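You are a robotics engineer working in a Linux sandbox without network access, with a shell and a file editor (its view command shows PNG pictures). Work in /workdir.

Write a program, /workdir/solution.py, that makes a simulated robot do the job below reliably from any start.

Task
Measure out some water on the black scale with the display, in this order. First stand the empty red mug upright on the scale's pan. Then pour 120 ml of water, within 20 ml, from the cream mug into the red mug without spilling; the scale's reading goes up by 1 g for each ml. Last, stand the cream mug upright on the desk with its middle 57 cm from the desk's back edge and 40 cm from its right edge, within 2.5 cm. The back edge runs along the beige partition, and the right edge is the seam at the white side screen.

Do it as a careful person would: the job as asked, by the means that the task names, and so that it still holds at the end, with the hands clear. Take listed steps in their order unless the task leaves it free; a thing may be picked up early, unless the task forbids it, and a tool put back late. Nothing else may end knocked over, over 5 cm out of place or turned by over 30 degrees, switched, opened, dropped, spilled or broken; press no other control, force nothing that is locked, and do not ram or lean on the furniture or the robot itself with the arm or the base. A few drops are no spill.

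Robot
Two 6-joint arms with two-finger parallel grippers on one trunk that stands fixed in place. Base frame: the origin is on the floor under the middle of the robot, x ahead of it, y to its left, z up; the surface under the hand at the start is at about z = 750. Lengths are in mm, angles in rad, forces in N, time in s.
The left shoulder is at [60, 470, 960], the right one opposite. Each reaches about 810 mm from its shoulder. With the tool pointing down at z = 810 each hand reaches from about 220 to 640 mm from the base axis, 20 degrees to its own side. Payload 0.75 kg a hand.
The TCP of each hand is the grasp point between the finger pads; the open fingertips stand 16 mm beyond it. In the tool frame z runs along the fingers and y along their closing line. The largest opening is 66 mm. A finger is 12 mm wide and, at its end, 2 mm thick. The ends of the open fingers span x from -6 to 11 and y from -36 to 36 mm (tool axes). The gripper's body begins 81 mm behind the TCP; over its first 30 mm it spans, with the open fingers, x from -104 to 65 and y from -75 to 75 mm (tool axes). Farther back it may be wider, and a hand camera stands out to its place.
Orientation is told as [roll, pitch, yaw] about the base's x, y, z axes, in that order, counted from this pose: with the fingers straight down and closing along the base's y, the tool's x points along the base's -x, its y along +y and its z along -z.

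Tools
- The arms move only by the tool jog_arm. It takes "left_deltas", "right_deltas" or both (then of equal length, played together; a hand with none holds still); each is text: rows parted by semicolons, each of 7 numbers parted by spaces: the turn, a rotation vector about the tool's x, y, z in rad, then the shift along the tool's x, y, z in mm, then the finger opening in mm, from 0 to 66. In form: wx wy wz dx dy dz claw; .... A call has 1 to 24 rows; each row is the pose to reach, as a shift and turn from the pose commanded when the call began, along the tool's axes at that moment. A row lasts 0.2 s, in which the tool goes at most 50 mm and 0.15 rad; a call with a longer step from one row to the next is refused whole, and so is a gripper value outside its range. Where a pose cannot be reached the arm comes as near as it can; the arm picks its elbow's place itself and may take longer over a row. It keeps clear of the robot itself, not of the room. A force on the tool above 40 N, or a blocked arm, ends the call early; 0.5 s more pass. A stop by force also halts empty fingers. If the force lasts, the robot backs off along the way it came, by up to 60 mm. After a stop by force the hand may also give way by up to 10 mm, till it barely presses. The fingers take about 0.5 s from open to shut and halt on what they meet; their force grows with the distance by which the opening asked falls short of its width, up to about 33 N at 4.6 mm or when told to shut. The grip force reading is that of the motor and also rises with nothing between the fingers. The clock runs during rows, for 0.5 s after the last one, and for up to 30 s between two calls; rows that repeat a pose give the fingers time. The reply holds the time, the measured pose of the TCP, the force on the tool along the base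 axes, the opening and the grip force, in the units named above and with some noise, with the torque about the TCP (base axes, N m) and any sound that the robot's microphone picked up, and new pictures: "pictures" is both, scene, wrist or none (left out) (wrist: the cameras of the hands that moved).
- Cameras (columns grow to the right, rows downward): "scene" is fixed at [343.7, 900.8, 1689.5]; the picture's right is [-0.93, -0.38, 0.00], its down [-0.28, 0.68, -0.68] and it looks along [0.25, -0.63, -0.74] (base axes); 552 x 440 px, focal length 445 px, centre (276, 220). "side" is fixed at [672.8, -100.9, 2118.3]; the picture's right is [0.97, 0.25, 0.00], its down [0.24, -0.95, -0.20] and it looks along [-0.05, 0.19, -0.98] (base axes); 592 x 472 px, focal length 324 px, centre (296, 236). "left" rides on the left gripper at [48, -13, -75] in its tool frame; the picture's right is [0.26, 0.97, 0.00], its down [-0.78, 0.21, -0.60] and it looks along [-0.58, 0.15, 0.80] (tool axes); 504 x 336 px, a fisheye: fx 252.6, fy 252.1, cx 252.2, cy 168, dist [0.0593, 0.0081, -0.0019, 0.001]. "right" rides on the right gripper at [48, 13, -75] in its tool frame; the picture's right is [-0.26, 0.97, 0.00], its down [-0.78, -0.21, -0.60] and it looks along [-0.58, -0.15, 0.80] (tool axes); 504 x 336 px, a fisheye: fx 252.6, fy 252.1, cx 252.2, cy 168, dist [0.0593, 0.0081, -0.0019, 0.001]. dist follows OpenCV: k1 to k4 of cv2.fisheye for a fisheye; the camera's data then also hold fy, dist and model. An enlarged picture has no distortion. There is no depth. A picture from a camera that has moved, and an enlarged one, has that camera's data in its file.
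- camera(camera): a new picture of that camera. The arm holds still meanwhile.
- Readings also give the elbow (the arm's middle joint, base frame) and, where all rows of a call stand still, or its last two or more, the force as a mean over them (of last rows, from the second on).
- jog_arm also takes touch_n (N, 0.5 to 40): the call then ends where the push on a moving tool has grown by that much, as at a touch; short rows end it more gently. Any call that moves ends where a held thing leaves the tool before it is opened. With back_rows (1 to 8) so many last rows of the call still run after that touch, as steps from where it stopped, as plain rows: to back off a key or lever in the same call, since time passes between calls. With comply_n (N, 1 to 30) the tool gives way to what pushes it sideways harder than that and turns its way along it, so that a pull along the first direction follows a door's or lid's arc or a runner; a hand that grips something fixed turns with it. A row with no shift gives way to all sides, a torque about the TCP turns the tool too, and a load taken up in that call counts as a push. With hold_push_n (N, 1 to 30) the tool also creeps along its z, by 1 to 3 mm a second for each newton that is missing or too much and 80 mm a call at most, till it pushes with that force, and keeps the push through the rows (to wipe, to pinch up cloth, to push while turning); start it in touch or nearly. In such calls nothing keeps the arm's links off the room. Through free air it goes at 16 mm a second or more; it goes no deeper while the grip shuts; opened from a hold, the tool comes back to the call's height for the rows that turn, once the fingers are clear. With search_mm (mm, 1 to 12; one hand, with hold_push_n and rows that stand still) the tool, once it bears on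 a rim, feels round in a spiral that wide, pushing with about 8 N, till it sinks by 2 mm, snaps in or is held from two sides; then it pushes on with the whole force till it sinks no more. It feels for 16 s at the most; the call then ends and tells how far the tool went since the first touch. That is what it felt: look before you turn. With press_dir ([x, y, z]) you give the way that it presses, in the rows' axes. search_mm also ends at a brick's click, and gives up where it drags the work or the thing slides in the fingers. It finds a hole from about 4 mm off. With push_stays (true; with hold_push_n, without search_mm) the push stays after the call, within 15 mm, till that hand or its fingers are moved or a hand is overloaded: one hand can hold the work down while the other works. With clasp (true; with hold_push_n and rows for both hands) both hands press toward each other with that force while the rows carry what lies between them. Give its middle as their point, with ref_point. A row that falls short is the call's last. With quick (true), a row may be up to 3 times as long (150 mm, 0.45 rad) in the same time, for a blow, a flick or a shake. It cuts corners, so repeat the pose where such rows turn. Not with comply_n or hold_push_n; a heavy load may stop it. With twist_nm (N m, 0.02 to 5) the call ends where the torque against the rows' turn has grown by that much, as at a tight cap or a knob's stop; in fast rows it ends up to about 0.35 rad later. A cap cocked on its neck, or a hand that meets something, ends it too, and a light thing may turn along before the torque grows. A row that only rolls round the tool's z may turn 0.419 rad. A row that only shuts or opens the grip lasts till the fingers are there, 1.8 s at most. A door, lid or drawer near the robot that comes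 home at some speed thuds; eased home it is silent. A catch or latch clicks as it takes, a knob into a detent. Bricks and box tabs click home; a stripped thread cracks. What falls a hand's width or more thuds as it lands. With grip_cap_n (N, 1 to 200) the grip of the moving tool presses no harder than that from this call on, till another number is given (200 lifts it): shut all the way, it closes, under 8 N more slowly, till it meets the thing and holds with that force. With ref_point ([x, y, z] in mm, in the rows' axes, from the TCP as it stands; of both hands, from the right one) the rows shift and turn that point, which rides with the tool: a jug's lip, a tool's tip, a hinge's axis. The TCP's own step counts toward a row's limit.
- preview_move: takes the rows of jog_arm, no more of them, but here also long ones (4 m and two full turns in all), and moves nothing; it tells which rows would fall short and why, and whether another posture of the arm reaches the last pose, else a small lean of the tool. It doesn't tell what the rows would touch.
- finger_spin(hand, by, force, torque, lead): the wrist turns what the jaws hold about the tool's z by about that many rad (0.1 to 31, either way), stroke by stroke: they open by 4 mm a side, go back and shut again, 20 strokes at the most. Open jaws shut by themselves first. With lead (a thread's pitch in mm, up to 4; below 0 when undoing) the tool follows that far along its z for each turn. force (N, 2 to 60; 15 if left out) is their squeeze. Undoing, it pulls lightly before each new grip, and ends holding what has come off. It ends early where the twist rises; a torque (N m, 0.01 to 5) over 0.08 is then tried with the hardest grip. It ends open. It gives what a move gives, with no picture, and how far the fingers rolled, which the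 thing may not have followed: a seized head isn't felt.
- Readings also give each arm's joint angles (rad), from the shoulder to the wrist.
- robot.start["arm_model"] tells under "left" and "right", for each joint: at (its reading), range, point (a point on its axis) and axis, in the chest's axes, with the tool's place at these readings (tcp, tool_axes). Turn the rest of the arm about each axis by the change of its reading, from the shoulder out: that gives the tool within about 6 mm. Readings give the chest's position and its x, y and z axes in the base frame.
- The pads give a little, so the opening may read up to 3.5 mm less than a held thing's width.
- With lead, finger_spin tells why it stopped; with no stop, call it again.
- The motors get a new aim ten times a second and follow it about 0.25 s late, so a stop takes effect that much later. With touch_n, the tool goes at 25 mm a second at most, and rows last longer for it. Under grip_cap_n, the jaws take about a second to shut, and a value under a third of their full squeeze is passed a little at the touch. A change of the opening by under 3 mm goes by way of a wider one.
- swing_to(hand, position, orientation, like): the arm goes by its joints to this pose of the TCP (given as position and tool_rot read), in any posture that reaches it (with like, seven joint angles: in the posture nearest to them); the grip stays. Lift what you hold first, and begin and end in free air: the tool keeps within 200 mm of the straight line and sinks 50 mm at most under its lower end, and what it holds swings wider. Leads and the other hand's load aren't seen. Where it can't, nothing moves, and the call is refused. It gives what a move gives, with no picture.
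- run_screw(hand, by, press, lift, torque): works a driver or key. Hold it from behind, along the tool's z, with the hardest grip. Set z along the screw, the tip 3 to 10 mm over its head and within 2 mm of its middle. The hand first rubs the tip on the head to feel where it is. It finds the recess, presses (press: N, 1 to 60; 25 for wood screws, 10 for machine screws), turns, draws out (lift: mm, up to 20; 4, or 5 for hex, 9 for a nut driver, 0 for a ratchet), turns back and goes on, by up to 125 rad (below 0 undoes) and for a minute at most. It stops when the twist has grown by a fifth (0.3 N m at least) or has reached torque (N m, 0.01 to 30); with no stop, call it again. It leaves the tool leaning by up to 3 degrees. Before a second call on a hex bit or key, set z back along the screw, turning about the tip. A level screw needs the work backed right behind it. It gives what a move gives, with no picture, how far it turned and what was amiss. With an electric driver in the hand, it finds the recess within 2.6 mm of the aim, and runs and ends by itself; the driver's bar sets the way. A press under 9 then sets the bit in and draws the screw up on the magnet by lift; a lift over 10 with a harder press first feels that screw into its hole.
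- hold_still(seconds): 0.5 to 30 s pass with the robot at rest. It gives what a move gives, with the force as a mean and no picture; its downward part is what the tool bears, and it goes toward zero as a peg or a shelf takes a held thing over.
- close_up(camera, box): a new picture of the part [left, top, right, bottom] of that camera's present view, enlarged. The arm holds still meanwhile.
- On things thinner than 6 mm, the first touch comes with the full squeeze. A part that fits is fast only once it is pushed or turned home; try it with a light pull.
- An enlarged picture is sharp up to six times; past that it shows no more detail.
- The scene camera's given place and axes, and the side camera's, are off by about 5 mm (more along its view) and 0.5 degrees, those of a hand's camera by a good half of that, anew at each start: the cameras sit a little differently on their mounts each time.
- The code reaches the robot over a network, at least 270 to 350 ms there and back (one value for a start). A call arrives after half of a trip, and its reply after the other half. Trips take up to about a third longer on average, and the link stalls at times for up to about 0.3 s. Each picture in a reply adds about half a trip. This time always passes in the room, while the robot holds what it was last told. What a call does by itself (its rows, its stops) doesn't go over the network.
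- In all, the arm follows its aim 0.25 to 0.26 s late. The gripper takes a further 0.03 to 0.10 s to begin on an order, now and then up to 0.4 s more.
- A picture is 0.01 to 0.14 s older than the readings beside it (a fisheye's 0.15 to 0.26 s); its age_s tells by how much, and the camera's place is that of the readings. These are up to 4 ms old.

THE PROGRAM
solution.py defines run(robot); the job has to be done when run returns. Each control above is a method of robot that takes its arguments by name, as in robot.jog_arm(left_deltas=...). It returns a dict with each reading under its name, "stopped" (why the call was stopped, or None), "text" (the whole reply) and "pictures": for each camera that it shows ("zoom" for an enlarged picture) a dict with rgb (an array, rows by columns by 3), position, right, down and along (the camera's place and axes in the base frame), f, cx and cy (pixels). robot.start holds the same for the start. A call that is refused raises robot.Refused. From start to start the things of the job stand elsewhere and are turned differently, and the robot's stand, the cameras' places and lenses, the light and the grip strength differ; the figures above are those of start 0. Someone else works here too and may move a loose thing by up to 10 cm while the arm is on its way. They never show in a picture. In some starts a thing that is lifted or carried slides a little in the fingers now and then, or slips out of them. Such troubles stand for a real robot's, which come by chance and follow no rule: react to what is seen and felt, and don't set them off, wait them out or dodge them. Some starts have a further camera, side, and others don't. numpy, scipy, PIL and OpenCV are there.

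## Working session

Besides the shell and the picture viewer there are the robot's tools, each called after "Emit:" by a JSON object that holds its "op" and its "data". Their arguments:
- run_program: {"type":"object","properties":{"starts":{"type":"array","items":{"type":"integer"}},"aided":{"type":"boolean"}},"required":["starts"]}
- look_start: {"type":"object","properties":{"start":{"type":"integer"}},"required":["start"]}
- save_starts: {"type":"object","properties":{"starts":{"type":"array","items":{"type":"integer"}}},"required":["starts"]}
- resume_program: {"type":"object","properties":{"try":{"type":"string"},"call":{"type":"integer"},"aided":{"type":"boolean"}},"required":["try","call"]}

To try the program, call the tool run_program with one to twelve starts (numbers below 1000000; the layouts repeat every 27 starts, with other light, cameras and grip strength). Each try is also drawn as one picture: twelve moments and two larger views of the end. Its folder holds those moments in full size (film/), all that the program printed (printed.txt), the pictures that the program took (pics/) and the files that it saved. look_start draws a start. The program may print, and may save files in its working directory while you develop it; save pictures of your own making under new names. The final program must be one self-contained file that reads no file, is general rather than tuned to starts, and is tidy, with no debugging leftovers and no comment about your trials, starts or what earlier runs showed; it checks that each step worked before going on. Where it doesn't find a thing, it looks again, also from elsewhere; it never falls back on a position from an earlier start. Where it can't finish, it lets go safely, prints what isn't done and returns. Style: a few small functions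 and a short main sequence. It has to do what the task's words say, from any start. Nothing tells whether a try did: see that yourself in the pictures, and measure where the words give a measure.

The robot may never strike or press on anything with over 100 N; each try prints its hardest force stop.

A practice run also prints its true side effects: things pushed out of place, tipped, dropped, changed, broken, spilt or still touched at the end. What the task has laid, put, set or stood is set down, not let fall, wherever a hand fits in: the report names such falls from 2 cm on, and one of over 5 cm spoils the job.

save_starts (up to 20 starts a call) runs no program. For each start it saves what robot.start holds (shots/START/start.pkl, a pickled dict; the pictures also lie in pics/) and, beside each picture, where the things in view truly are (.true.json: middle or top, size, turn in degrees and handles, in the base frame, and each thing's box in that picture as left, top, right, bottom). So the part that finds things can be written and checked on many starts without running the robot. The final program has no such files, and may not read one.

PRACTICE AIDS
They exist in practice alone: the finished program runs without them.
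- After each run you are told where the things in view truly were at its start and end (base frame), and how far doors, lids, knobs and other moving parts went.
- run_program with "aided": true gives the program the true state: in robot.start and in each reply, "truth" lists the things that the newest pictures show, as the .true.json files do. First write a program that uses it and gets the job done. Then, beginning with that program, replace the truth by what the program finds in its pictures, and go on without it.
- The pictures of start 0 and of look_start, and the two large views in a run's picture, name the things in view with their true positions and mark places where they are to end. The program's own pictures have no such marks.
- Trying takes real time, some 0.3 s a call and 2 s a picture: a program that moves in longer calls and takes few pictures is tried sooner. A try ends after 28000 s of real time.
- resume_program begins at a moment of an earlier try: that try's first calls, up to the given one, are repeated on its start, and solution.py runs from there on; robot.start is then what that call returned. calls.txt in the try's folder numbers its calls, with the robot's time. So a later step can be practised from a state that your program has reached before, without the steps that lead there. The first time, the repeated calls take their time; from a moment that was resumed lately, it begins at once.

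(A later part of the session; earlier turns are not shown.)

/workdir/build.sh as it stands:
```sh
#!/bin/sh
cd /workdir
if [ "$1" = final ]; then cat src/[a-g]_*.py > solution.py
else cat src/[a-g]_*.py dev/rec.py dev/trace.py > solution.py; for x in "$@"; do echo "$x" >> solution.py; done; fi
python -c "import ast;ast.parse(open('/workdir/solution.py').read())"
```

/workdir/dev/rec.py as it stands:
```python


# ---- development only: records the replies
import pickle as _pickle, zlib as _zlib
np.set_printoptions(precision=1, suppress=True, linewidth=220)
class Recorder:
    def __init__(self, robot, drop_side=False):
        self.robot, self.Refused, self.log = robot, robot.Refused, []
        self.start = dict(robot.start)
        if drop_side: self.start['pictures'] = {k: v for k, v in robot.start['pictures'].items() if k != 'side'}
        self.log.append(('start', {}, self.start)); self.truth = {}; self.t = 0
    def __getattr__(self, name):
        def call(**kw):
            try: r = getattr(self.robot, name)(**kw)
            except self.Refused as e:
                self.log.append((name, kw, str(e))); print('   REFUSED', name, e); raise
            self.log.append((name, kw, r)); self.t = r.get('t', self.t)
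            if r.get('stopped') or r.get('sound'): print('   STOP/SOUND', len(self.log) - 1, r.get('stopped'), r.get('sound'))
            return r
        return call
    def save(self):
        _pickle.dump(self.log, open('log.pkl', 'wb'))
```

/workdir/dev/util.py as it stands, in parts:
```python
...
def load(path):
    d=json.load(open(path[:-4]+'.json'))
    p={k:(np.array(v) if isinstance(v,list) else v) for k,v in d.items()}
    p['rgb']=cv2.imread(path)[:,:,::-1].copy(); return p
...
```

```bash
cd /workdir/dev && cat > cmp_mark.py <<'E'
import sys,numpy as np
T=[{l.split()[0]:[float(l.split()[k]) for k in (5,6,8)] for l in open(f) if 'EXC' not in l} for f in sys.argv[1:]]
K=sorted(set.intersection(*map(set,T)))
for k in K: print(f'{k:15s}',*['| %6.1f %5.1f %5.2f'%tuple(t[k]) for t in T])
for t in T:
    a=np.array([t[k] for k in K]); print('mean',a.mean(0).round(2),'sd',a.std(0).round(2),'max',np.hypot(a[:,0],a[:,1]).max().round(1))
E
python cmp_mark.py ../tmp/m0.txt ../tmp/mA.txt ../tmp/mB.txt; grep EXC ../tmp/m[AB].txt
```

```text
039_start185    |    1.5   2.2  0.17 |    2.9   4.3  0.12 |    2.9   4.3  0.12
039_start186    |    0.8   7.2 -0.13 |    1.6   7.3 -0.19 |    1.6   7.3 -0.19
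039_start187    |   -1.3   4.6 -0.28 |   -0.3   6.7 -0.28 |   -0.3   6.7 -0.28
039_start188    |    1.3   1.9  0.10 |    2.6   2.3  0.10 |    2.6   2.3  0.10
039_start189    |    2.9   5.1 -0.22 |    2.1   7.5 -0.26 |    2.1   7.5 -0.26
039_start190    |    2.4   6.9  0.12 |    1.7   8.2  0.09 |    1.7   8.2  0.09
039_start191    |    3.8   5.9 -0.47 |    2.8   5.8 -0.50 |    2.8   5.8 -0.51
039_start192    |    3.8   0.3  0.17 |    5.6   3.2  0.24 |    5.6   3.2  0.24
039_start198    |    2.1   6.2 -0.03 |    2.6   7.5 -0.03 |    2.6   7.4 -0.03
039_start205    |    1.9   7.5 -0.09 |    2.6   8.4 -0.40 |    2.9   8.4 -0.48
039_start216    |    2.8   5.2 -0.20 |    3.0   7.4 -0.27 |    3.0   7.4 -0.27
039_start243    |    3.4   1.7  0.06 |    3.8   4.9  0.06 |    3.8   4.7  0.03
040_start136    |    5.1   2.9 -0.78 |    3.1   2.3 -0.87 |    3.1   2.3 -0.87
040_start137    |   -1.3   1.4 -0.87 |   -4.1   2.5 -0.70 |   -3.8   2.7 -0.67
040_start193    |    2.2   5.5 -0.15 |    3.7   5.6 -0.17 |    3.6   5.7 -0.18
040_start194    |    4.4   1.0  0.04 |    8.9   2.9  0.12 |    8.9   2.9  0.12
040_start195    |    3.1   1.2 -0.46 |    4.1   2.9 -0.36 |    4.0   2.9 -0.36
040_start196    |    5.1   0.3 -0.33 |    1.9   2.7 -0.30 |    1.9   2.7 -0.31
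040_start197    |    7.0   3.9 -0.23 |   14.1   1.1 -0.26 |   12.6   1.1 -0.25
040_start217    |   17.8   2.6 -0.20 |    8.8   3.5 -0.42 |    8.7   3.5 -0.40
040_start218    |    1.7   5.1 -0.73 |    0.7   5.9 -0.76 |    0.7   5.8 -0.76
040_start225    |    4.4   5.7 -0.81 |  -10.3   5.4 -0.42 |  -10.3   5.4 -0.41
040_start232    |    5.5   6.9  0.07 |    5.0   5.7 -0.02 |    5.0   5.7 -0.02
040_start270    |    3.5   1.3 -0.22 |    4.6   2.6 -0.22 |    4.8   2.3 -0.25
043_start1004   |    1.1   0.7  0.23 |    3.1   3.2  0.27 |    3.1   3.2  0.26
044_start172    |  -12.3   6.1  0.12 |  -16.0   7.1  0.03 |  -16.0   7.1  0.03
044_start197    |    6.9   5.0 -0.29 |    6.4   1.3 -0.26 |    6.4   1.3 -0.26
044_start271    |    3.3   0.2  0.10 |    4.8   2.0  0.16 |    4.9   1.8  0.15
mean [ 2.96  3.73 -0.19] sd [4.47 2.39 0.31] max 18.0
mean [ 2.49  4.65 -0.2 ] sd [5.43 2.23 0.29] max 17.5
mean [ 2.46  4.63 -0.2 ] sd [5.31 2.24 0.29] max 17.5
```

```bash
cd /workdir && ./build.sh "DROP_SIDE=True" && tail -2 solution.py
```

```text
_wrap(Job, 'lift', lambda s, r, m, p, R: T('lifted', m.holder.pose()[0] - p, 'M', round(moments(m.holder.side, m.holder.joints, m.mass)[1], 2)))
DROP_SIDE=True
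```

Emit:
{"op": "run_program", "data": {"starts": [217,136,137,225,178,232,117,216], "aided": true}}

```text
start 217: the program ran to its end; ended at 541 s after 275 calls; force stops 0; side effects: mug tipped; picture: runs/045_start217/film.png
truly, at the start (base frame, mm): mug middle [425.0, 11.0, 797.0], turned 39.0 degrees; post scale pan top [592.0, 73.0, 768.0], turned -135.0 degrees; mug middle [528.0, -158.0, 797.0], turned -135.0 degrees; spare desk top [757.0, -35.0, 750.0], turned -135.0 degrees; post scale tare button middle [479.0, 107.0, 769.0], slid to -0.0 (shut 0.0, open 2.0); eraser middle [346.0, -190.0, 756.0], turned -135.0 degrees; usb stick middle [297.0, -113.0, 754.0], turned -95.0 degrees; post scale middle [579.0, 86.0, 759.0], turned -135.0 degrees
truly, at the end (base frame, mm): mug middle [412.0, -16.0, 795.0], turned 10.0 degrees; post scale pan top [592.0, 73.0, 768.0], turned -135.0 degrees; mug middle [528.0, -158.0, 797.0], turned -135.0 degrees; spare desk top [757.0, -35.0, 750.0], turned -135.0 degrees; eraser middle [346.0, -190.0, 756.0], turned -135.0 degrees; usb stick middle [297.0, -113.0, 754.0], turned -95.0 degrees
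truly, parts that move: post scale tare button slides from 0 (shut) to 2 (open) mm: -0 at the start, -0 to -0 on the way, -0 at the end
   STOP/SOUND 51 stopped in row 6 (left hand): the held thing left the tool; the commanded pose is now the measured one None
Trying again, since the left arm did not get there (stopped in row 6 (left hand): the held thing left the tool; the commanded pose is now the measured one).
Trying again, since the red mug is not to be seen.
Trying again, since the red mug is not to be seen.
Trying again, since the red mug is not to be seen.
Trying again, since the red mug is not to be seen.
Trying again, since the red mug is not to be seen.
Trying again, since the red mug is not to be seen.
Giving up, since the red mug is not to be seen.
Not done: standing the red mug on the scale.
Not done: pouring 120 ml (0 ml weighed).
Not done: standing the cream mug on its mark.

start 136: the program ran to its end; ended at 732 s after 389 calls; force stops 0; side effects: none; picture: runs/045_start136/film.png
truly, at the start (base frame, mm): mug middle [425.0, 11.0, 797.0], turned 39.0 degrees; post scale pan top [592.0, 73.0, 768.0], turned -135.0 degrees; mug middle [528.0, -158.0, 797.0], turned -135.0 degrees; spare desk top [757.0, -35.0, 750.0], turned -135.0 degrees; post scale tare button middle [479.0, 108.0, 769.0], slid to -0.0 (shut 0.0, open 2.0); eraser middle [346.0, -190.0, 756.0], turned -135.0 degrees; usb stick middle [297.0, -113.0, 754.0], turned -95.0 degrees; post scale middle [579.0, 86.0, 759.0], turned -135.0 degrees
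truly, at the end (base frame, mm): mug middle [601.0, 83.0, 815.0], turned 27.0 degrees; post scale pan top [592.0, 73.0, 768.0], turned -135.0 degrees; mug middle [475.0, -68.0, 797.0], turned -122.0 degrees; spare desk top [757.0, -35.0, 750.0], turned -135.0 degrees; eraser middle [346.0, -190.0, 756.0], turned -135.0 degrees; usb stick middle [297.0, -113.0, 754.0], turned -95.0 degrees
truly, parts that move: post scale tare button slides from 0 (shut) to 2 (open) mm: -0 at the start, -0 to -0 on the way, -0 at the end
Trying again, since the red mug is sliding out of the fingers.
Trying again, since the red mug is sliding out of the fingers.
Trying again, since the cream mug is sliding out of the fingers.
Trying again, since the cream mug is sliding out of the fingers.
Trying again, since the cream mug is sliding out of the fingers.
Done: standing the red mug on the scale.
Done: pouring 120 ml (120 ml weighed).
Done: standing the cream mug on its mark.

start 137: the program ran to its end; ended at 396 s after 208 calls; force stops 0; side effects: none; picture: runs/045_start137/film.png
truly, at the start (base frame, mm): mug middle [382.0, 31.0, 797.0], turned 73.0 degrees; post scale pan top [612.0, 53.0, 768.0], turned -135.0 degrees; mug middle [513.0, -187.0, 797.0], turned -135.0 degrees; spare desk top [757.0, -35.0, 750.0], turned -135.0 degrees; post scale tare button middle [499.0, 88.0, 769.0], slid to -0.0 (shut 0.0, open 2.0); usb stick middle [297.0, -113.0, 754.0], turned -95.0 degrees; eraser middle [366.0, -210.0, 756.0], turned -135.0 degrees; post scale middle [599.0, 66.0, 759.0], turned -135.0 degrees
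truly, at the end (base frame, mm): mug middle [608.0, 76.0, 815.0], turned 40.0 degrees; post scale pan top [612.0, 53.0, 768.0], turned -135.0 degrees; mug middle [488.0, -59.0, 797.0], turned -68.0 degrees; spare desk top [757.0, -35.0, 750.0], turned -135.0 degrees; usb stick middle [297.0, -113.0, 754.0], turned -95.0 degrees; eraser middle [366.0, -210.0, 756.0], turned -135.0 degrees
truly, parts that move: post scale tare button slides from 0 (shut) to 2 (open) mm: -0 at the start, -0 to -0 on the way, -0 at the end
Done: standing the red mug on the scale.
Done: pouring 120 ml (112 ml weighed).
Done: standing the cream mug on its mark.

start 225: the program ran to its end; ended at 416 s after 218 calls; force stops 0; side effects: none; picture: runs/045_start225/film.png
truly, at the start (base frame, mm): mug middle [377.0, -2.0, 797.0], turned 163.0 degrees; post scale pan top [600.0, 64.0, 768.0], turned -135.0 degrees; mug middle [431.0, -127.0, 797.0], turned -135.0 degrees; spare desk top [757.0, -35.0, 750.0], turned -135.0 degrees; eraser middle [354.0, -199.0, 756.0], turned -135.0 degrees; usb stick middle [297.0, -113.0, 754.0], turned -95.0 degrees; post scale tare button middle [488.0, 99.0, 769.0], slid to -0.0 (shut 0.0, open 2.0); post scale middle [588.0, 77.0, 759.0], turned -135.0 degrees
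truly, at the end (base frame, mm): mug middle [563.0, 76.0, 815.0], turned 160.0 degrees; post scale pan top [600.0, 64.0, 768.0], turned -135.0 degrees; mug middle [483.0, -66.0, 797.0], turned -99.0 degrees; spare desk top [757.0, -35.0, 750.0], turned -135.0 degrees; eraser middle [354.0, -199.0, 756.0], turned -135.0 degrees; usb stick middle [297.0, -113.0, 754.0], turned -95.0 degrees
truly, parts that move: post scale tare button slides from 0 (shut) to 2 (open) mm: -0 at the start, -0 to -0 on the way, -0 at the end
Done: standing the red mug on the scale.
Done: pouring 120 ml (123 ml weighed).
Done: standing the cream mug on its mark.

start 178: the program ran to its end; ended at 525 s after 269 calls; force stops 2, the hardest at 40 N; side effects: none; picture: runs/045_start178/film.png
truly, at the start (base frame, mm): mug middle [401.0, 30.0, 797.0], turned -62.0 degrees; post scale pan top [611.0, 54.0, 768.0], turned -135.0 degrees; mug middle [489.0, -209.0, 797.0], turned -135.0 degrees; spare desk top [757.0, -35.0, 750.0], turned -135.0 degrees; usb stick middle [297.0, -113.0, 754.0], turned -95.0 degrees; eraser middle [365.0, -209.0, 756.0], turned -135.0 degrees; post scale tare button middle [499.0, 88.0, 769.0], slid to -0.0 (shut 0.0, open 2.0)
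truly, at the end (base frame, mm): mug middle [611.0, 66.0, 815.0], turned 10.0 degrees; post scale pan top [611.0, 54.0, 768.0], turned -135.0 degrees; mug middle [490.0, -63.0, 797.0], turned -110.0 degrees; spare desk top [757.0, -35.0, 750.0], turned -135.0 degrees; front left aerial middle [379.0, -656.0, 799.0], turned to 63.7 degrees (shut 0.0, open 75.0); router power plug middle [298.0, -689.0, 777.0], turned -144.0 degrees; sticky note middle [287.0, -760.0, 814.0], turned -133.0 degrees; left aerial middle [382.0, -755.0, 835.0], turned to -11.8 degrees (shut 0.0, open -75.0); network plug middle [216.0, -740.0, 779.0], turned -144.0 degrees; front right aerial middle [158.0, -789.0, 820.0], turned to -16.2 degrees (shut 0.0, open -75.0); wi-fi button middle [238.0, -796.0, 814.0], slid to -0.0 (shut 0.0, open 2.0); pairing button middle [216.0, -813.0, 814.0], slid to -0.0 (shut 0.0, open 2.0); rear left aerial middle [414.0, -777.0, 824.0], turned to -0.4 degrees (shut 0.0, open 75.0); eraser middle [365.0, -209.0, 756.0], turned -135.0 degrees
truly, parts that move: post scale tare button slides from 0 (shut) to 2 (open) mm: -0 at the start, -0 to -0 on the way, -0 at the end; front left aerial turns from 0 (shut) to 75 (open) degrees: 63.7 at the start, 63.7 to 63.7 on the way, 63.7 at the end; router power button slides from 0 (shut) to 2 (open) mm: -0 at the start, -0 to -0 on the way, -0 at the end; left aerial turns from 0 (shut) to -75 (open) degrees: -11.8 at the start, -11.8 to -11.8 on the way, -11.8 at the end; wi-fi button slides from 0 (shut) to 2 (open) mm: -0 at the start, -0 to -0 on the way, -0 at the end; front right aerial turns from 0 (shut) to -75 (open) degrees: -16.2 at the start, -16.2 to -16.2 on the way, -16.2 at the end; rear left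 aerial turns from 0 (shut) to 75 (open) degrees: -0.4 at the start, -0.4 to -0.4 on the way, -0.4 at the end; pairing button slides from 0 (shut) to 2 (open) mm: -0 at the start, -0 to -0 on the way, -0 at the end
   STOP/SOUND 156 stopped in row 6 (left hand): the force on the tool passed its limit at 40 N (the readings are from after the stop); the commanded pose is now the measured one None
   STOP/SOUND 160 stopped in row 4 (left hand): the force on the tool passed its limit at 40 N (the readings are from after the stop); the commanded pose is now the measured one None
Trying again, since the left arm did not get there (stopped in row 4 (left hand): the force on the tool passed its limit at 40 N (the readings are from after the stop); the commanded pose is now the measured one).
Done: standing the red mug on the scale.
Done: pouring 120 ml (123 ml weighed).
Done: standing the cream mug on its mark.

start 232: the program ran to its end; ended at 388 s after 204 calls; force stops 0; side effects: none; picture: runs/045_start232/film.png
truly, at the start (base frame, mm): mug middle [401.0, 30.0, 797.0], turned -62.0 degrees; post scale pan top [611.0, 54.0, 768.0], turned -135.0 degrees; mug middle [489.0, -209.0, 797.0], turned -135.0 degrees; spare desk top [757.0, -35.0, 750.0], turned -135.0 degrees; eraser middle [365.0, -209.0, 756.0], turned -135.0 degrees; usb stick middle [297.0, -113.0, 754.0], turned -95.0 degrees; post scale tare button middle [499.0, 88.0, 769.0], slid to -0.0 (shut 0.0, open 2.0); memo sheet middle [594.0, -410.0, 750.0], its own corners [[559.0, -287.0, 750.0], [466.0, -402.0, 750.0], [629.0, -534.0, 751.0], [722.0, -419.0, 751.0]], 100% lying open
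truly, at the end (base frame, mm): mug middle [612.0, 65.0, 815.0], turned 6.0 degrees; post scale pan top [611.0, 54.0, 768.0], turned -135.0 degrees; mug middle [485.0, -65.0, 797.0], turned -95.0 degrees; spare desk top [757.0, -35.0, 750.0], turned -135.0 degrees; front left aerial middle [379.0, -656.0, 799.0], turned to 63.7 degrees (shut 0.0, open 75.0); router power plug middle [298.0, -689.0, 777.0], turned -144.0 degrees; sticky note middle [287.0, -760.0, 814.0], turned -133.0 degrees; left aerial middle [382.0, -755.0, 835.0], turned to -11.8 degrees (shut 0.0, open -75.0); network plug middle [216.0, -740.0, 779.0], turned -144.0 degrees; front right aerial middle [158.0, -789.0, 820.0], turned to -16.2 degrees (shut 0.0, open -75.0); wi-fi button middle [238.0, -796.0, 814.0], slid to -0.0 (shut 0.0, open 2.0); pairing button middle [216.0, -813.0, 814.0], slid to -0.0 (shut 0.0, open 2.0); rear left aerial middle [414.0, -777.0, 824.0], turned to -0.4 degrees (shut 0.0, open 75.0)
truly, parts that move: post scale tare button slides from 0 (shut) to 2 (open) mm: -0 at the start, -0 to -0 on the way, -0 at the end; front left aerial turns from 0 (shut) to 75 (open) degrees: 63.7 at the start, 63.7 to 63.7 on the way, 63.7 at the end; router power button slides from 0 (shut) to 2 (open) mm: -0 at the start, -0 to -0 on the way, -0 at the end; left aerial turns from 0 (shut) to -75 (open) degrees: -11.8 at the start, -11.8 to -11.8 on the way, -11.8 at the end; front right aerial turns from 0 (shut) to -75 (open) degrees: -16.2 at the start, -16.2 to -16.2 on the way, -16.2 at the end; rear left aerial turns from 0 (shut) to 75 (open) degrees: -0.4 at the start, -0.4 to -0.4 on the way, -0.4 at the end; wi-fi button slides from 0 (shut) to 2 (open) mm: -0 at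 the start, -0 to -0 on the way, -0 at the end; pairing button slides from 0 (shut) to 2 (open) mm: -0 at the start, -0 to -0 on the way, -0 at the end
Done: standing the red mug on the scale.
Done: pouring 120 ml (129 ml weighed).
Done: standing the cream mug on its mark.

start 117: the program ran to its end; ended at 402 s after 211 calls; force stops 0; side effects: none; picture: runs/045_start117/film.png
truly, at the start (base frame, mm): mug middle [377.0, -2.0, 797.0], turned 163.0 degrees; post scale pan top [600.0, 64.0, 768.0], turned -135.0 degrees; mug middle [431.0, -127.0, 797.0], turned -135.0 degrees; spare desk top [757.0, -35.0, 750.0], turned -135.0 degrees; usb stick middle [297.0, -113.0, 754.0], turned -95.0 degrees; eraser middle [354.0, -199.0, 756.0], turned -135.0 degrees; post scale tare button middle [488.0, 99.0, 769.0], slid to -0.0 (shut 0.0, open 2.0)
truly, at the end (base frame, mm): mug middle [574.0, 76.0, 815.0], turned -171.0 degrees; post scale pan top [600.0, 64.0, 768.0], turned -135.0 degrees; mug middle [491.0, -65.0, 797.0], turned -75.0 degrees; spare desk top [757.0, -35.0, 750.0], turned -135.0 degrees; front left aerial middle [379.0, -656.0, 799.0], turned to 63.7 degrees (shut 0.0, open 75.0); router power plug middle [298.0, -689.0, 777.0], turned -144.0 degrees; sticky note middle [287.0, -760.0, 814.0], turned -133.0 degrees; left aerial middle [382.0, -755.0, 835.0], turned to -11.8 degrees (shut 0.0, open -75.0); network plug middle [216.0, -740.0, 779.0], turned -144.0 degrees; wi-fi button middle [238.0, -796.0, 814.0], slid to -0.0 (shut 0.0, open 2.0); front right aerial middle [158.0, -789.0, 820.0], turned to -16.2 degrees (shut 0.0, open -75.0); rear left aerial middle [414.0, -777.0, 824.0], turned to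 -0.4 degrees (shut 0.0, open 75.0); pairing button middle [216.0, -813.0, 814.0], slid to -0.0 (shut 0.0, open 2.0); eraser middle [354.0, -199.0, 756.0], turned -135.0 degrees
truly, parts that move: post scale tare button slides from 0 (shut) to 2 (open) mm: -0 at the start, -0 to -0 on the way, -0 at the end; front left aerial turns from 0 (shut) to 75 (open) degrees: 63.7 at the start, 63.7 to 63.7 on the way, 63.7 at the end; router power button slides from 0 (shut) to 2 (open) mm: -0 at the start, -0 to -0 on the way, -0 at the end; left aerial turns from 0 (shut) to -75 (open) degrees: -11.8 at the start, -11.8 to -11.8 on the way, -11.8 at the end; wi-fi button slides from 0 (shut) to 2 (open) mm: -0 at the start, -0 to -0 on the way, -0 at the end; front right aerial turns from 0 (shut) to -75 (open) degrees: -16.2 at the start, -16.2 to -16.2 on the way, -16.2 at the end; rear left aerial turns from 0 (shut) to 75 (open) degrees: -0.4 at the start, -0.4 to -0.4 on the way, -0.4 at the end; pairing button slides from 0 (shut) to 2 (open) mm: -0 at the start, -0 to -0 on the way, -0 at the end
Done: standing the red mug on the scale.
Done: pouring 120 ml (127 ml weighed).
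Done: standing the cream mug on its mark.

start 216: the program ran to its end; ended at 360 s after 193 calls; force stops 0; side effects: none; picture: runs/045_start216/film.png
truly, at the start (base frame, mm): mug middle [470.0, 107.0, 797.0], turned -16.0 degrees; post scale pan top [672.0, 134.0, 768.0], turned -135.0 degrees; mug middle [545.0, -117.0, 797.0], turned -135.0 degrees; spare desk top [827.0, 36.0, 750.0], turned -135.0 degrees; usb stick middle [368.0, -42.0, 754.0], turned -95.0 degrees; eraser middle [426.0, -129.0, 756.0], turned -135.0 degrees; post scale tare button middle [559.0, 169.0, 769.0], slid to -0.0 (shut 0.0, open 2.0)
truly, at the end (base frame, mm): mug middle [678.0, 151.0, 815.0], turned 34.0 degrees; post scale pan top [672.0, 134.0, 768.0], turned -135.0 degrees; mug middle [562.0, 3.0, 797.0], turned -72.0 degrees; spare desk top [827.0, 36.0, 750.0], turned -135.0 degrees
truly, parts that move: post scale tare button slides from 0 (shut) to 2 (open) mm: -0 at the start, -0 to -0 on the way, -0 at the end
Done: standing the red mug on the scale.
Done: pouring 120 ml (110 ml weighed).
Done: standing the cream mug on its mark.
```

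```bash
cd /workdir && (cd dev; python sum.py 045); sed -n '/TAKE red/,$p' runs/045_start217/trace.txt | head -12 | cut -c1-230; echo; awk '{split($0,a,"[[ ]+"); if (a[2]>=135 && a[2]<=185) print}' runs/045_start178/trace.txt | cut -c1-250; python - <<'E'
import pickle,numpy as np
for run,rng in (('045_start217',range(43,58)),('045_start178',range(148,166))):
  log=pickle.load(open(f'/workdir/runs/{run}/log.pkl','rb'))
  for i in rng:
    n,kw,r=log[i]
    if 'left_position' in r: print(i,n,len(kw.get('left_deltas','').split(';')),[r.get(k) for k in ('t','left_position','left_opening','left_grip_force','left_ft_force')], [ (t['centre'],t['yaw'],t['tilt']) for t in (r.get('truth') or []) if t['name']=='mug'])
E
```

```text
045_start117 seam6.6 Rl45 300 Cr15 Cl38 B67.0/67.0 404 B69.8/69.8 427 t=  401] goal [7. 0.] (bbox 13, axis 11)
045_start136 seam3.2 Rl45 [ 56 !!! Mishap the red mug is sliding out of the fingers Rl45 [ 82 !!! Mishap the red mug is sliding out of the fingers Rl45 300 Cr30 Cl45 [203 !!! Mishap the cream mug is sliding out of the fingers 300 Cl45 [242 !!! Mishap the cream mug is sliding out of the fingers 300 Cl45 [278 !!! Mishap the cream mug is sliding out of the fingers 300 Cl45 B67.0/66.5 401 B69.8/68.9 420 t=  730] goal [-1. -4.] (bbox 13, axis 6)
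045_start137 seam1.7 seam3.2 Rl45 300 Cr15 Cl45 B67.0/65.8 397 B69.7/67.0 412 t=  395] goal [3. 6.] (bbox 7, axis 15)
045_start178 seam3.7 Rl45 300 Cr15 Cl45 [157 !!! Mishap the left arm did not get there (stopped in row 6 (left hand): the force on the  [161 !!! Mishap the left arm did not get there (stopped in row 4 (left hand): the force on the  300 Cl45 B67.0/62.0 377 B69.4/69.4 423 t=  524] goal [12.  2.] (bbox 11, axis 19)
045_start216 seam3.3 Rl45 300 Cr38 Cl45 B67.0/67.0 410 t=  359] goal [ 8. -2.] (bbox 15, axis 9)
045_start217 seam4.3 Rl38 [ 52 !!! Mishap the left arm did not get there (stopped in row 6 (left hand): the held thing le [ 85 !!! Mishap the red mug is not to be seen [112 !!! Mishap the red mug is not to be seen [139 !!! Mishap the red mug is not to be seen [166 !!! Mishap the red mug is not to be seen [193 !!! Mishap the red mug is not to be seen [220 !!! Mishap the red mug is not to be seen [247 !!! Mishap the red mug is not to be seen [274 !!! Mishap the red mug is not to be seen t=  540] goal [ 53. -95.] (bbox 112, axis 107)
045_start225 seam2.5 Rl45 300 Cr15 Cl45 B67.0/67.0 405 B69.6/69.5 423 t=  415] goal [ 3. -0.] (bbox 10, axis 10)
045_start232 seam5.0 Rl45 300 Cr15 Cl45 B67.0/67.0 400 B70.4/70.4 429 t=  387] goal [5. 1.] (bbox 10, axis 12)
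[ 43 t=   92] TAKE red left [382.3  -4.7 823. ] lean 38 facing -90 grip-handle 153
[ 44 t=   95] settle left [382.3  -4.7 865. ] [-0.8  0.3 -0.5] [-0.  -0.1  0. ] elbow 1.52 M 0.91
[ 47 t=  101] lifted [-0.9 -0.5 35.7] M 1.08
[ 50 t=  103] look sc le | scale sc [9 2 0]| red mug scle [ 7  9 -3] h11 tilt 6.2/6 hold r38 bite16 lean31 roll5 gap 8.1 raw 14| cream mug sc [7 2 1] h-5 | play l [-0.1  0.1  0.1 -0.6  0.1  0.2]
[ 50 t=  103] route [[423, -8, 805], [581, 89, 805], [581, 89, 805]]
[ 52 t=  108] !!! Mishap the left arm did not get there (stopped in row 6 (left hand): the held thing left the tool; the commanded pose is now the measured one)
[ 59 t=  124] look sc | scale sc [9 2 0]| red mug  [28 18  2] h29 tilt 0.0/41 hold r38 bite16 lean31 roll5 gap | cream mug sc [7 3 1] h-5
[ 63 t=  131] look sc le | scale lesc [9 3 0]| red mug  [28 18  2] h29 tilt 0.0/41 hold r38 bite16 lean31 roll5 gap | cream mug lesc [7 2 1] h-5 | play l [0. 0. 0. 0. 0. 0.]
[ 67 t=  137] look sc le | scale lesc [9 3 0]| red mug  [28 18  2] h29 tilt 0.0/41 hold r38 bite16 lean31 roll5 gap | cream mug lesc [7 2 1] h-5 | play l [ 0.  -0.  -0.   0.1  0.1 -0. ]
[ 71 t=  145] look sc le | scale lesc [9 2 0]| red mug  [28 18  2] h29 tilt 0.0/41 hold r38 bite16 lean31 roll5 gap | cream mug lesc [7 2 1] h-5 | play l [ 0.  -0.   0.   0.1  0.   0.1]
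[ 76 t=  157] look sc ri | scale risc [9 2 0]| red mug  [28 18  2] h29 tilt 0.0/41 hold r38 bite16 lean31 roll5 gap | cream mug risc [8 1 1] h-0 | play r [0.  0.  0.  0.1 0.  0. ]
[ 80 t=  163] look sc ri | scale risc [9 2 0]| red mug  [28 18  2] h29 tilt 0.0/41 hold r38 bite16 lean31 roll5 gap | cream mug risc [8 1 1] h-0 | play r [-0.   0.   0.   0.  -0.1  0. ]

[142 t=  282] look sc le ri | scale sc [12  0 -1]| red mug scri [13  0  0] h5| cream mug scleri [13  1  0] h7 tilt 9.4/9 hold r37 bite12 lean38 roll2 gap 8.4 raw 11 | play l [-0.   0.1 -0.1  0.6 -0.6  0.1] | play r [ 0.  -0.   0.   0.1  0.2  0. ]
[144 t=  291] settle left [562.1   8.7 965.2] [ 0.6  0.5 -0.8] [ 0.5 -0.2 -0.1] elbow 1.09 M 1.4
[149 t=  295] look sc le ri | scale risc [12  0 -1]| red mug risc [13  0  0] h5| cream mug leri [18  4 -2] h22 tilt 37.1/37 hold r37 bite8 lean27 roll-0 gap 4.8 raw 6 | play l [ 0.2  0.2 -0.2  0.2 -0.2 -0.1] | play r [ 0.  -0.   0.   0.1  0.1 -0.1]
[150 t=  299] settle left [566.8   7.8 969.2] [-1.   0.   2.1] [ 0.3 -0.5 -0.5] elbow 0.75 M 1.45
[155 t=  303] look sc le ri | scale scri [12  0 -1]| red mug risc [13  1  1] h5| cream mug leri [17  8 -1] h21 tilt 33.0/33 hold r36 bite10 lean23 roll4 gap 4.8 raw 8 | play l [ 0.3  0.2 -0.2  0.2 -0.6 -0.3] | play r [ 0.  -0.  -0.   0.1  0.1 -0.1]
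[157 t=  308] !!! Mishap the left arm did not get there (stopped in row 6 (left hand): the force on the tool passed its limit at 40 N (the readings are from after the stop); the commanded pose is now the measured one)
[161 t=  320] !!! Mishap the left arm did not get there (stopped in row 4 (left hand): the force on the tool passed its limit at 40 N (the readings are from after the stop); the commanded pose is now the measured one)
[162 t=  322] route [[434, 47, 787], [398, -31, 787], [398, -31, 770]]
[165 t=  330] SET cream mug [398.  -31.  750.1] handle -105 skew 0
[166 t=  333] settle left [362.4 -23.3 847.1] [-0.7 -0.1  1.1] [-0.2  0.1 -0.1] elbow 1.17 M 1.3
[174 t=  352] look sc | scale sc [12  0 -1]| red mug sc [13  0  1] h5| cream mug sc [9 2 1] h-3
[177 t=  356] display left (0, np.float32(0.0))
[178 t=  356] display scene (300, np.float32(0.9444655))
[181 t=  360] display left (0, np.float32(0.0))
[182 t=  360] display scene (300, np.float32(0.94249195))
[182 t=  360] WEIGH 300
44 jog_arm 6 [94.6, [388.2, -5.0, 871.5], 35.9, 0.1, [-4.3, 4.4, -1.7]] [([425.0, 11.0, 797.0], 39.0, 0), ([528.0, -158.0, 797.0], -135.0, 0)]
45 jog_arm 8 [97.1, [390.6, -4.5, 832.2], 35.9, 0.0, [-3.3, 4.0, 0.4]] [([425.0, 11.0, 798.0], 39.0, 0), ([528.0, -158.0, 797.0], -135.0, 0)]
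46 jog_arm 4 [99.0, [390.8, -4.6, 832.6], 12.2, 25.5, [0.7, -0.3, 0.9]] [([423.0, 10.0, 798.0], 38.0, 1), ([528.0, -158.0, 797.0], -135.0, 0)]
47 jog_arm 8 [101.4, [388.7, -5.2, 864.5], 8.1, 25.1, [-1.4, 2.1, -4.5]] [([428.0, 0.0, 829.0], 29.0, 6), ([528.0, -158.0, 797.0], -135.0, 0)]
49 hold_still 1 [103.3, [388.8, -5.4, 864.9], 8.1, 24.5, [0.2, 0.8, -4.6]] [([428.0, 0.0, 829.0], 29.0, 6), ([528.0, -158.0, 797.0], -135.0, 0)]
51 jog_arm 6 [106.8, [389.1, -8.2, 895.6], 0.0, 19.3, [1.6, -1.0, 0.1]] [([412.0, -14.0, 795.0], 8.0, 42), ([528.0, -158.0, 797.0], -135.0, 0)]
52 swing_to 1 [107.9, [389.3, -7.8, 895.3], 0.0, 19.1, [-1.3, 1.0, -4.6]] [([412.0, -16.0, 795.0], 10.0, 41), ([528.0, -158.0, 797.0], -135.0, 0)]
53 jog_arm 4 [109.6, [389.5, -7.9, 895.9], 0.0, 19.3, [-0.8, -0.2, -5.3]] [([412.0, -16.0, 795.0], 10.0, 41), ([528.0, -158.0, 797.0], -135.0, 0)]
54 jog_arm 4 [111.4, [389.2, -9.0, 896.9], 35.9, 0.0, [6.5, -6.8, -1.1]] [([412.0, -16.0, 795.0], 10.0, 41), ([528.0, -158.0, 797.0], -135.0, 0)]
55 jog_arm 9 [114.1, [385.3, -10.5, 957.3], 35.9, 0.0, [-2.0, 2.3, -1.1]] [([412.0, -16.0, 795.0], 10.0, 41), ([528.0, -158.0, 797.0], -135.0, 0)]
56 jog_arm 4 [116.0, [385.8, -10.2, 957.6], 65.9, 0.1, [-5.7, 5.6, -4.5]] [([412.0, -16.0, 795.0], 10.0, 41), ([528.0, -158.0, 797.0], -135.0, 0)]
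57 jog_arm 7 [118.3, [383.2, -11.8, 1030.4], 65.9, 0.0, [0.0, 2.2, -1.4]] [([412.0, -16.0, 795.0], 10.0, 41), ([528.0, -158.0, 797.0], -135.0, 0)]
148 hold_still 1 [294.6, [543.8, -3.4, 958.2], 4.8, 26.3, [13.1, -7.8, -4.2]] [([611.0, 66.0, 815.0], 10.0, 0), ([583.0, -16.0, 928.0], -68.0, 37)]
150 jog_arm 13 [299.4, [553.7, -2.4, 968.7], 4.8, 26.4, [16.1, -11.6, -1.0]] [([611.0, 66.0, 815.0], 10.0, 0), ([579.0, -6.0, 928.0], -53.0, 33)]
152 hold_still 1 [301.3, [553.7, -2.4, 968.5], 4.8, 25.9, [10.3, -6.5, -1.7]] [([611.0, 66.0, 815.0], 10.0, 0), ([579.0, -6.0, 927.0], -53.0, 33)]
154 hold_still 1 [303.3, [553.6, -2.4, 968.4], 4.8, 25.8, [9.6, -6.7, -3.1]] [([611.0, 66.0, 815.0], 10.0, 0), ([579.0, -6.0, 927.0], -53.0, 33)]
156 jog_arm 7 [306.6, [555.3, -0.6, 961.8], 4.5, 25.8, [-26.3, 18.3, -7.6]] [([611.0, 66.0, 815.0], 10.0, 0), ([578.0, -5.0, 921.0], -56.0, 33)]
157 swing_to 1 [307.7, [556.2, 0.6, 960.1], 4.5, 25.8, [5.3, -4.8, -5.0]] [([611.0, 66.0, 815.0], 10.0, 0), ([579.0, -4.0, 919.0], -56.0, 32)]
158 jog_arm 1 [312.1, [556.1, 0.8, 960.3], 4.5, 25.9, [5.2, -4.9, -4.9]] [([611.0, 66.0, 815.0], 10.0, 0), ([579.0, -3.0, 919.0], -56.0, 32)]
159 jog_arm 23 [317.6, [430.7, 47.1, 959.0], 4.5, 25.9, [-21.6, 13.5, -12.2]] [([611.0, 66.0, 815.0], 10.0, 0), ([438.0, 31.0, 921.0], -111.0, 32)]
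160 jog_arm 24 [319.3, [432.8, 49.2, 953.9], 4.5, 26.4, [-27.8, 18.3, -8.1]] [([611.0, 66.0, 815.0], 10.0, 0), ([440.0, 34.0, 915.0], -110.0, 32)]
161 swing_to 1 [320.3, [433.6, 50.2, 953.6], 4.5, 26.0, [-8.0, 4.8, -9.1]] [([611.0, 66.0, 815.0], 10.0, 0), ([441.0, 35.0, 914.0], -110.0, 31)]
162 jog_arm 4 [322.0, [433.9, 50.5, 953.2], 4.5, 25.8, [12.5, -8.1, -3.4]] [([611.0, 66.0, 815.0], 10.0, 0), ([442.0, 36.0, 914.0], -110.0, 31)]
163 jog_arm 9 [324.8, [434.1, 53.3, 870.1], 4.5, 26.7, [13.2, -9.0, -6.0]] [([611.0, 66.0, 815.0], 10.0, 0), ([443.0, 37.0, 831.0], -109.0, 31)]
164 jog_arm 13 [328.3, [349.8, -24.5, 867.8], 4.5, 26.3, [0.6, 0.6, -8.1]] [([611.0, 66.0, 815.0], 10.0, 0), ([377.0, -42.0, 832.0], -126.0, 3)]
165 jog_arm 6 [330.5, [349.1, -24.0, 854.7], 4.8, 26.2, [0.8, -0.4, -5.8]] [([611.0, 66.0, 815.0], 10.0, 0), ([376.0, -42.0, 819.0], -126.0, 3)]
```

View /workdir/runs/045_start217/film.png

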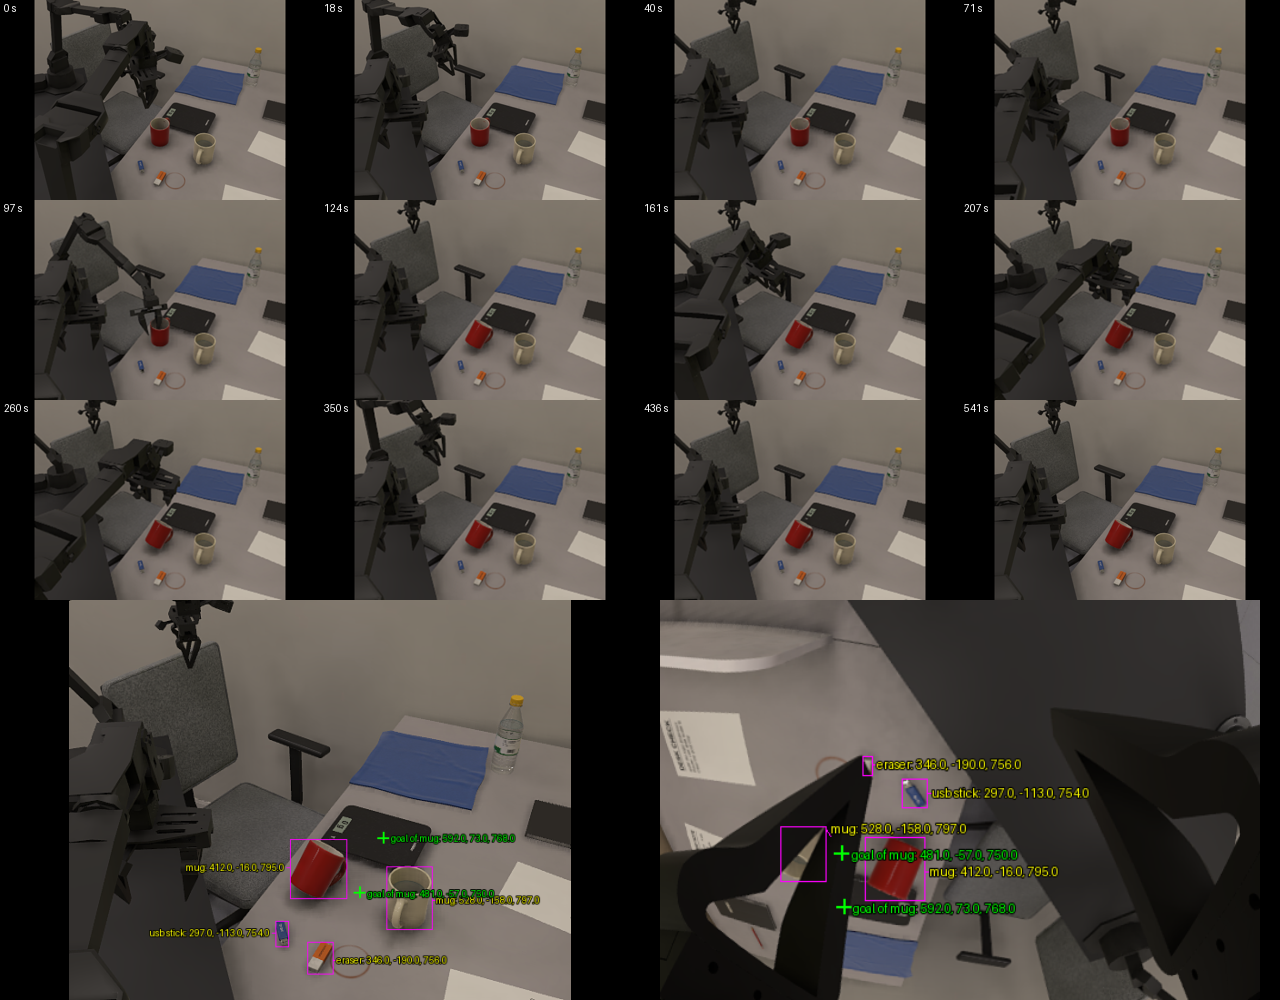

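```bash
cd /workdir; ls; cat build.sh; wc -l src/*.py; ls runs 2>/dev/null | tail -5; ls -d */ | head -30
```

```text
build.sh
dev
held
old
pics
runs
shots
solution.py
src
start0
tmp
#!/bin/sh
cd /workdir
if [ "$1" = final ]; then cat src/[a-g]_*.py > solution.py
else cat src/[a-g]_*.py dev/rec.py dev/trace.py > solution.py; for x in "$@"; do echo "$x" >> solution.py; done; fi
python -c "import ast;ast.parse(open('/workdir/solution.py').read())"
   89 src/a_head.py
  413 src/b_vision.py
  222 src/c_arm.py
  192 src/d_sight.py
  216 src/e_plan.py
  437 src/f_job.py
   12 src/g_main.py
 1581 total
045_start178
045_start216
045_start217
045_start225
045_start232
dev/
held/
old/
pics/
runs/
shots/
src/
start0/
tmp/
```

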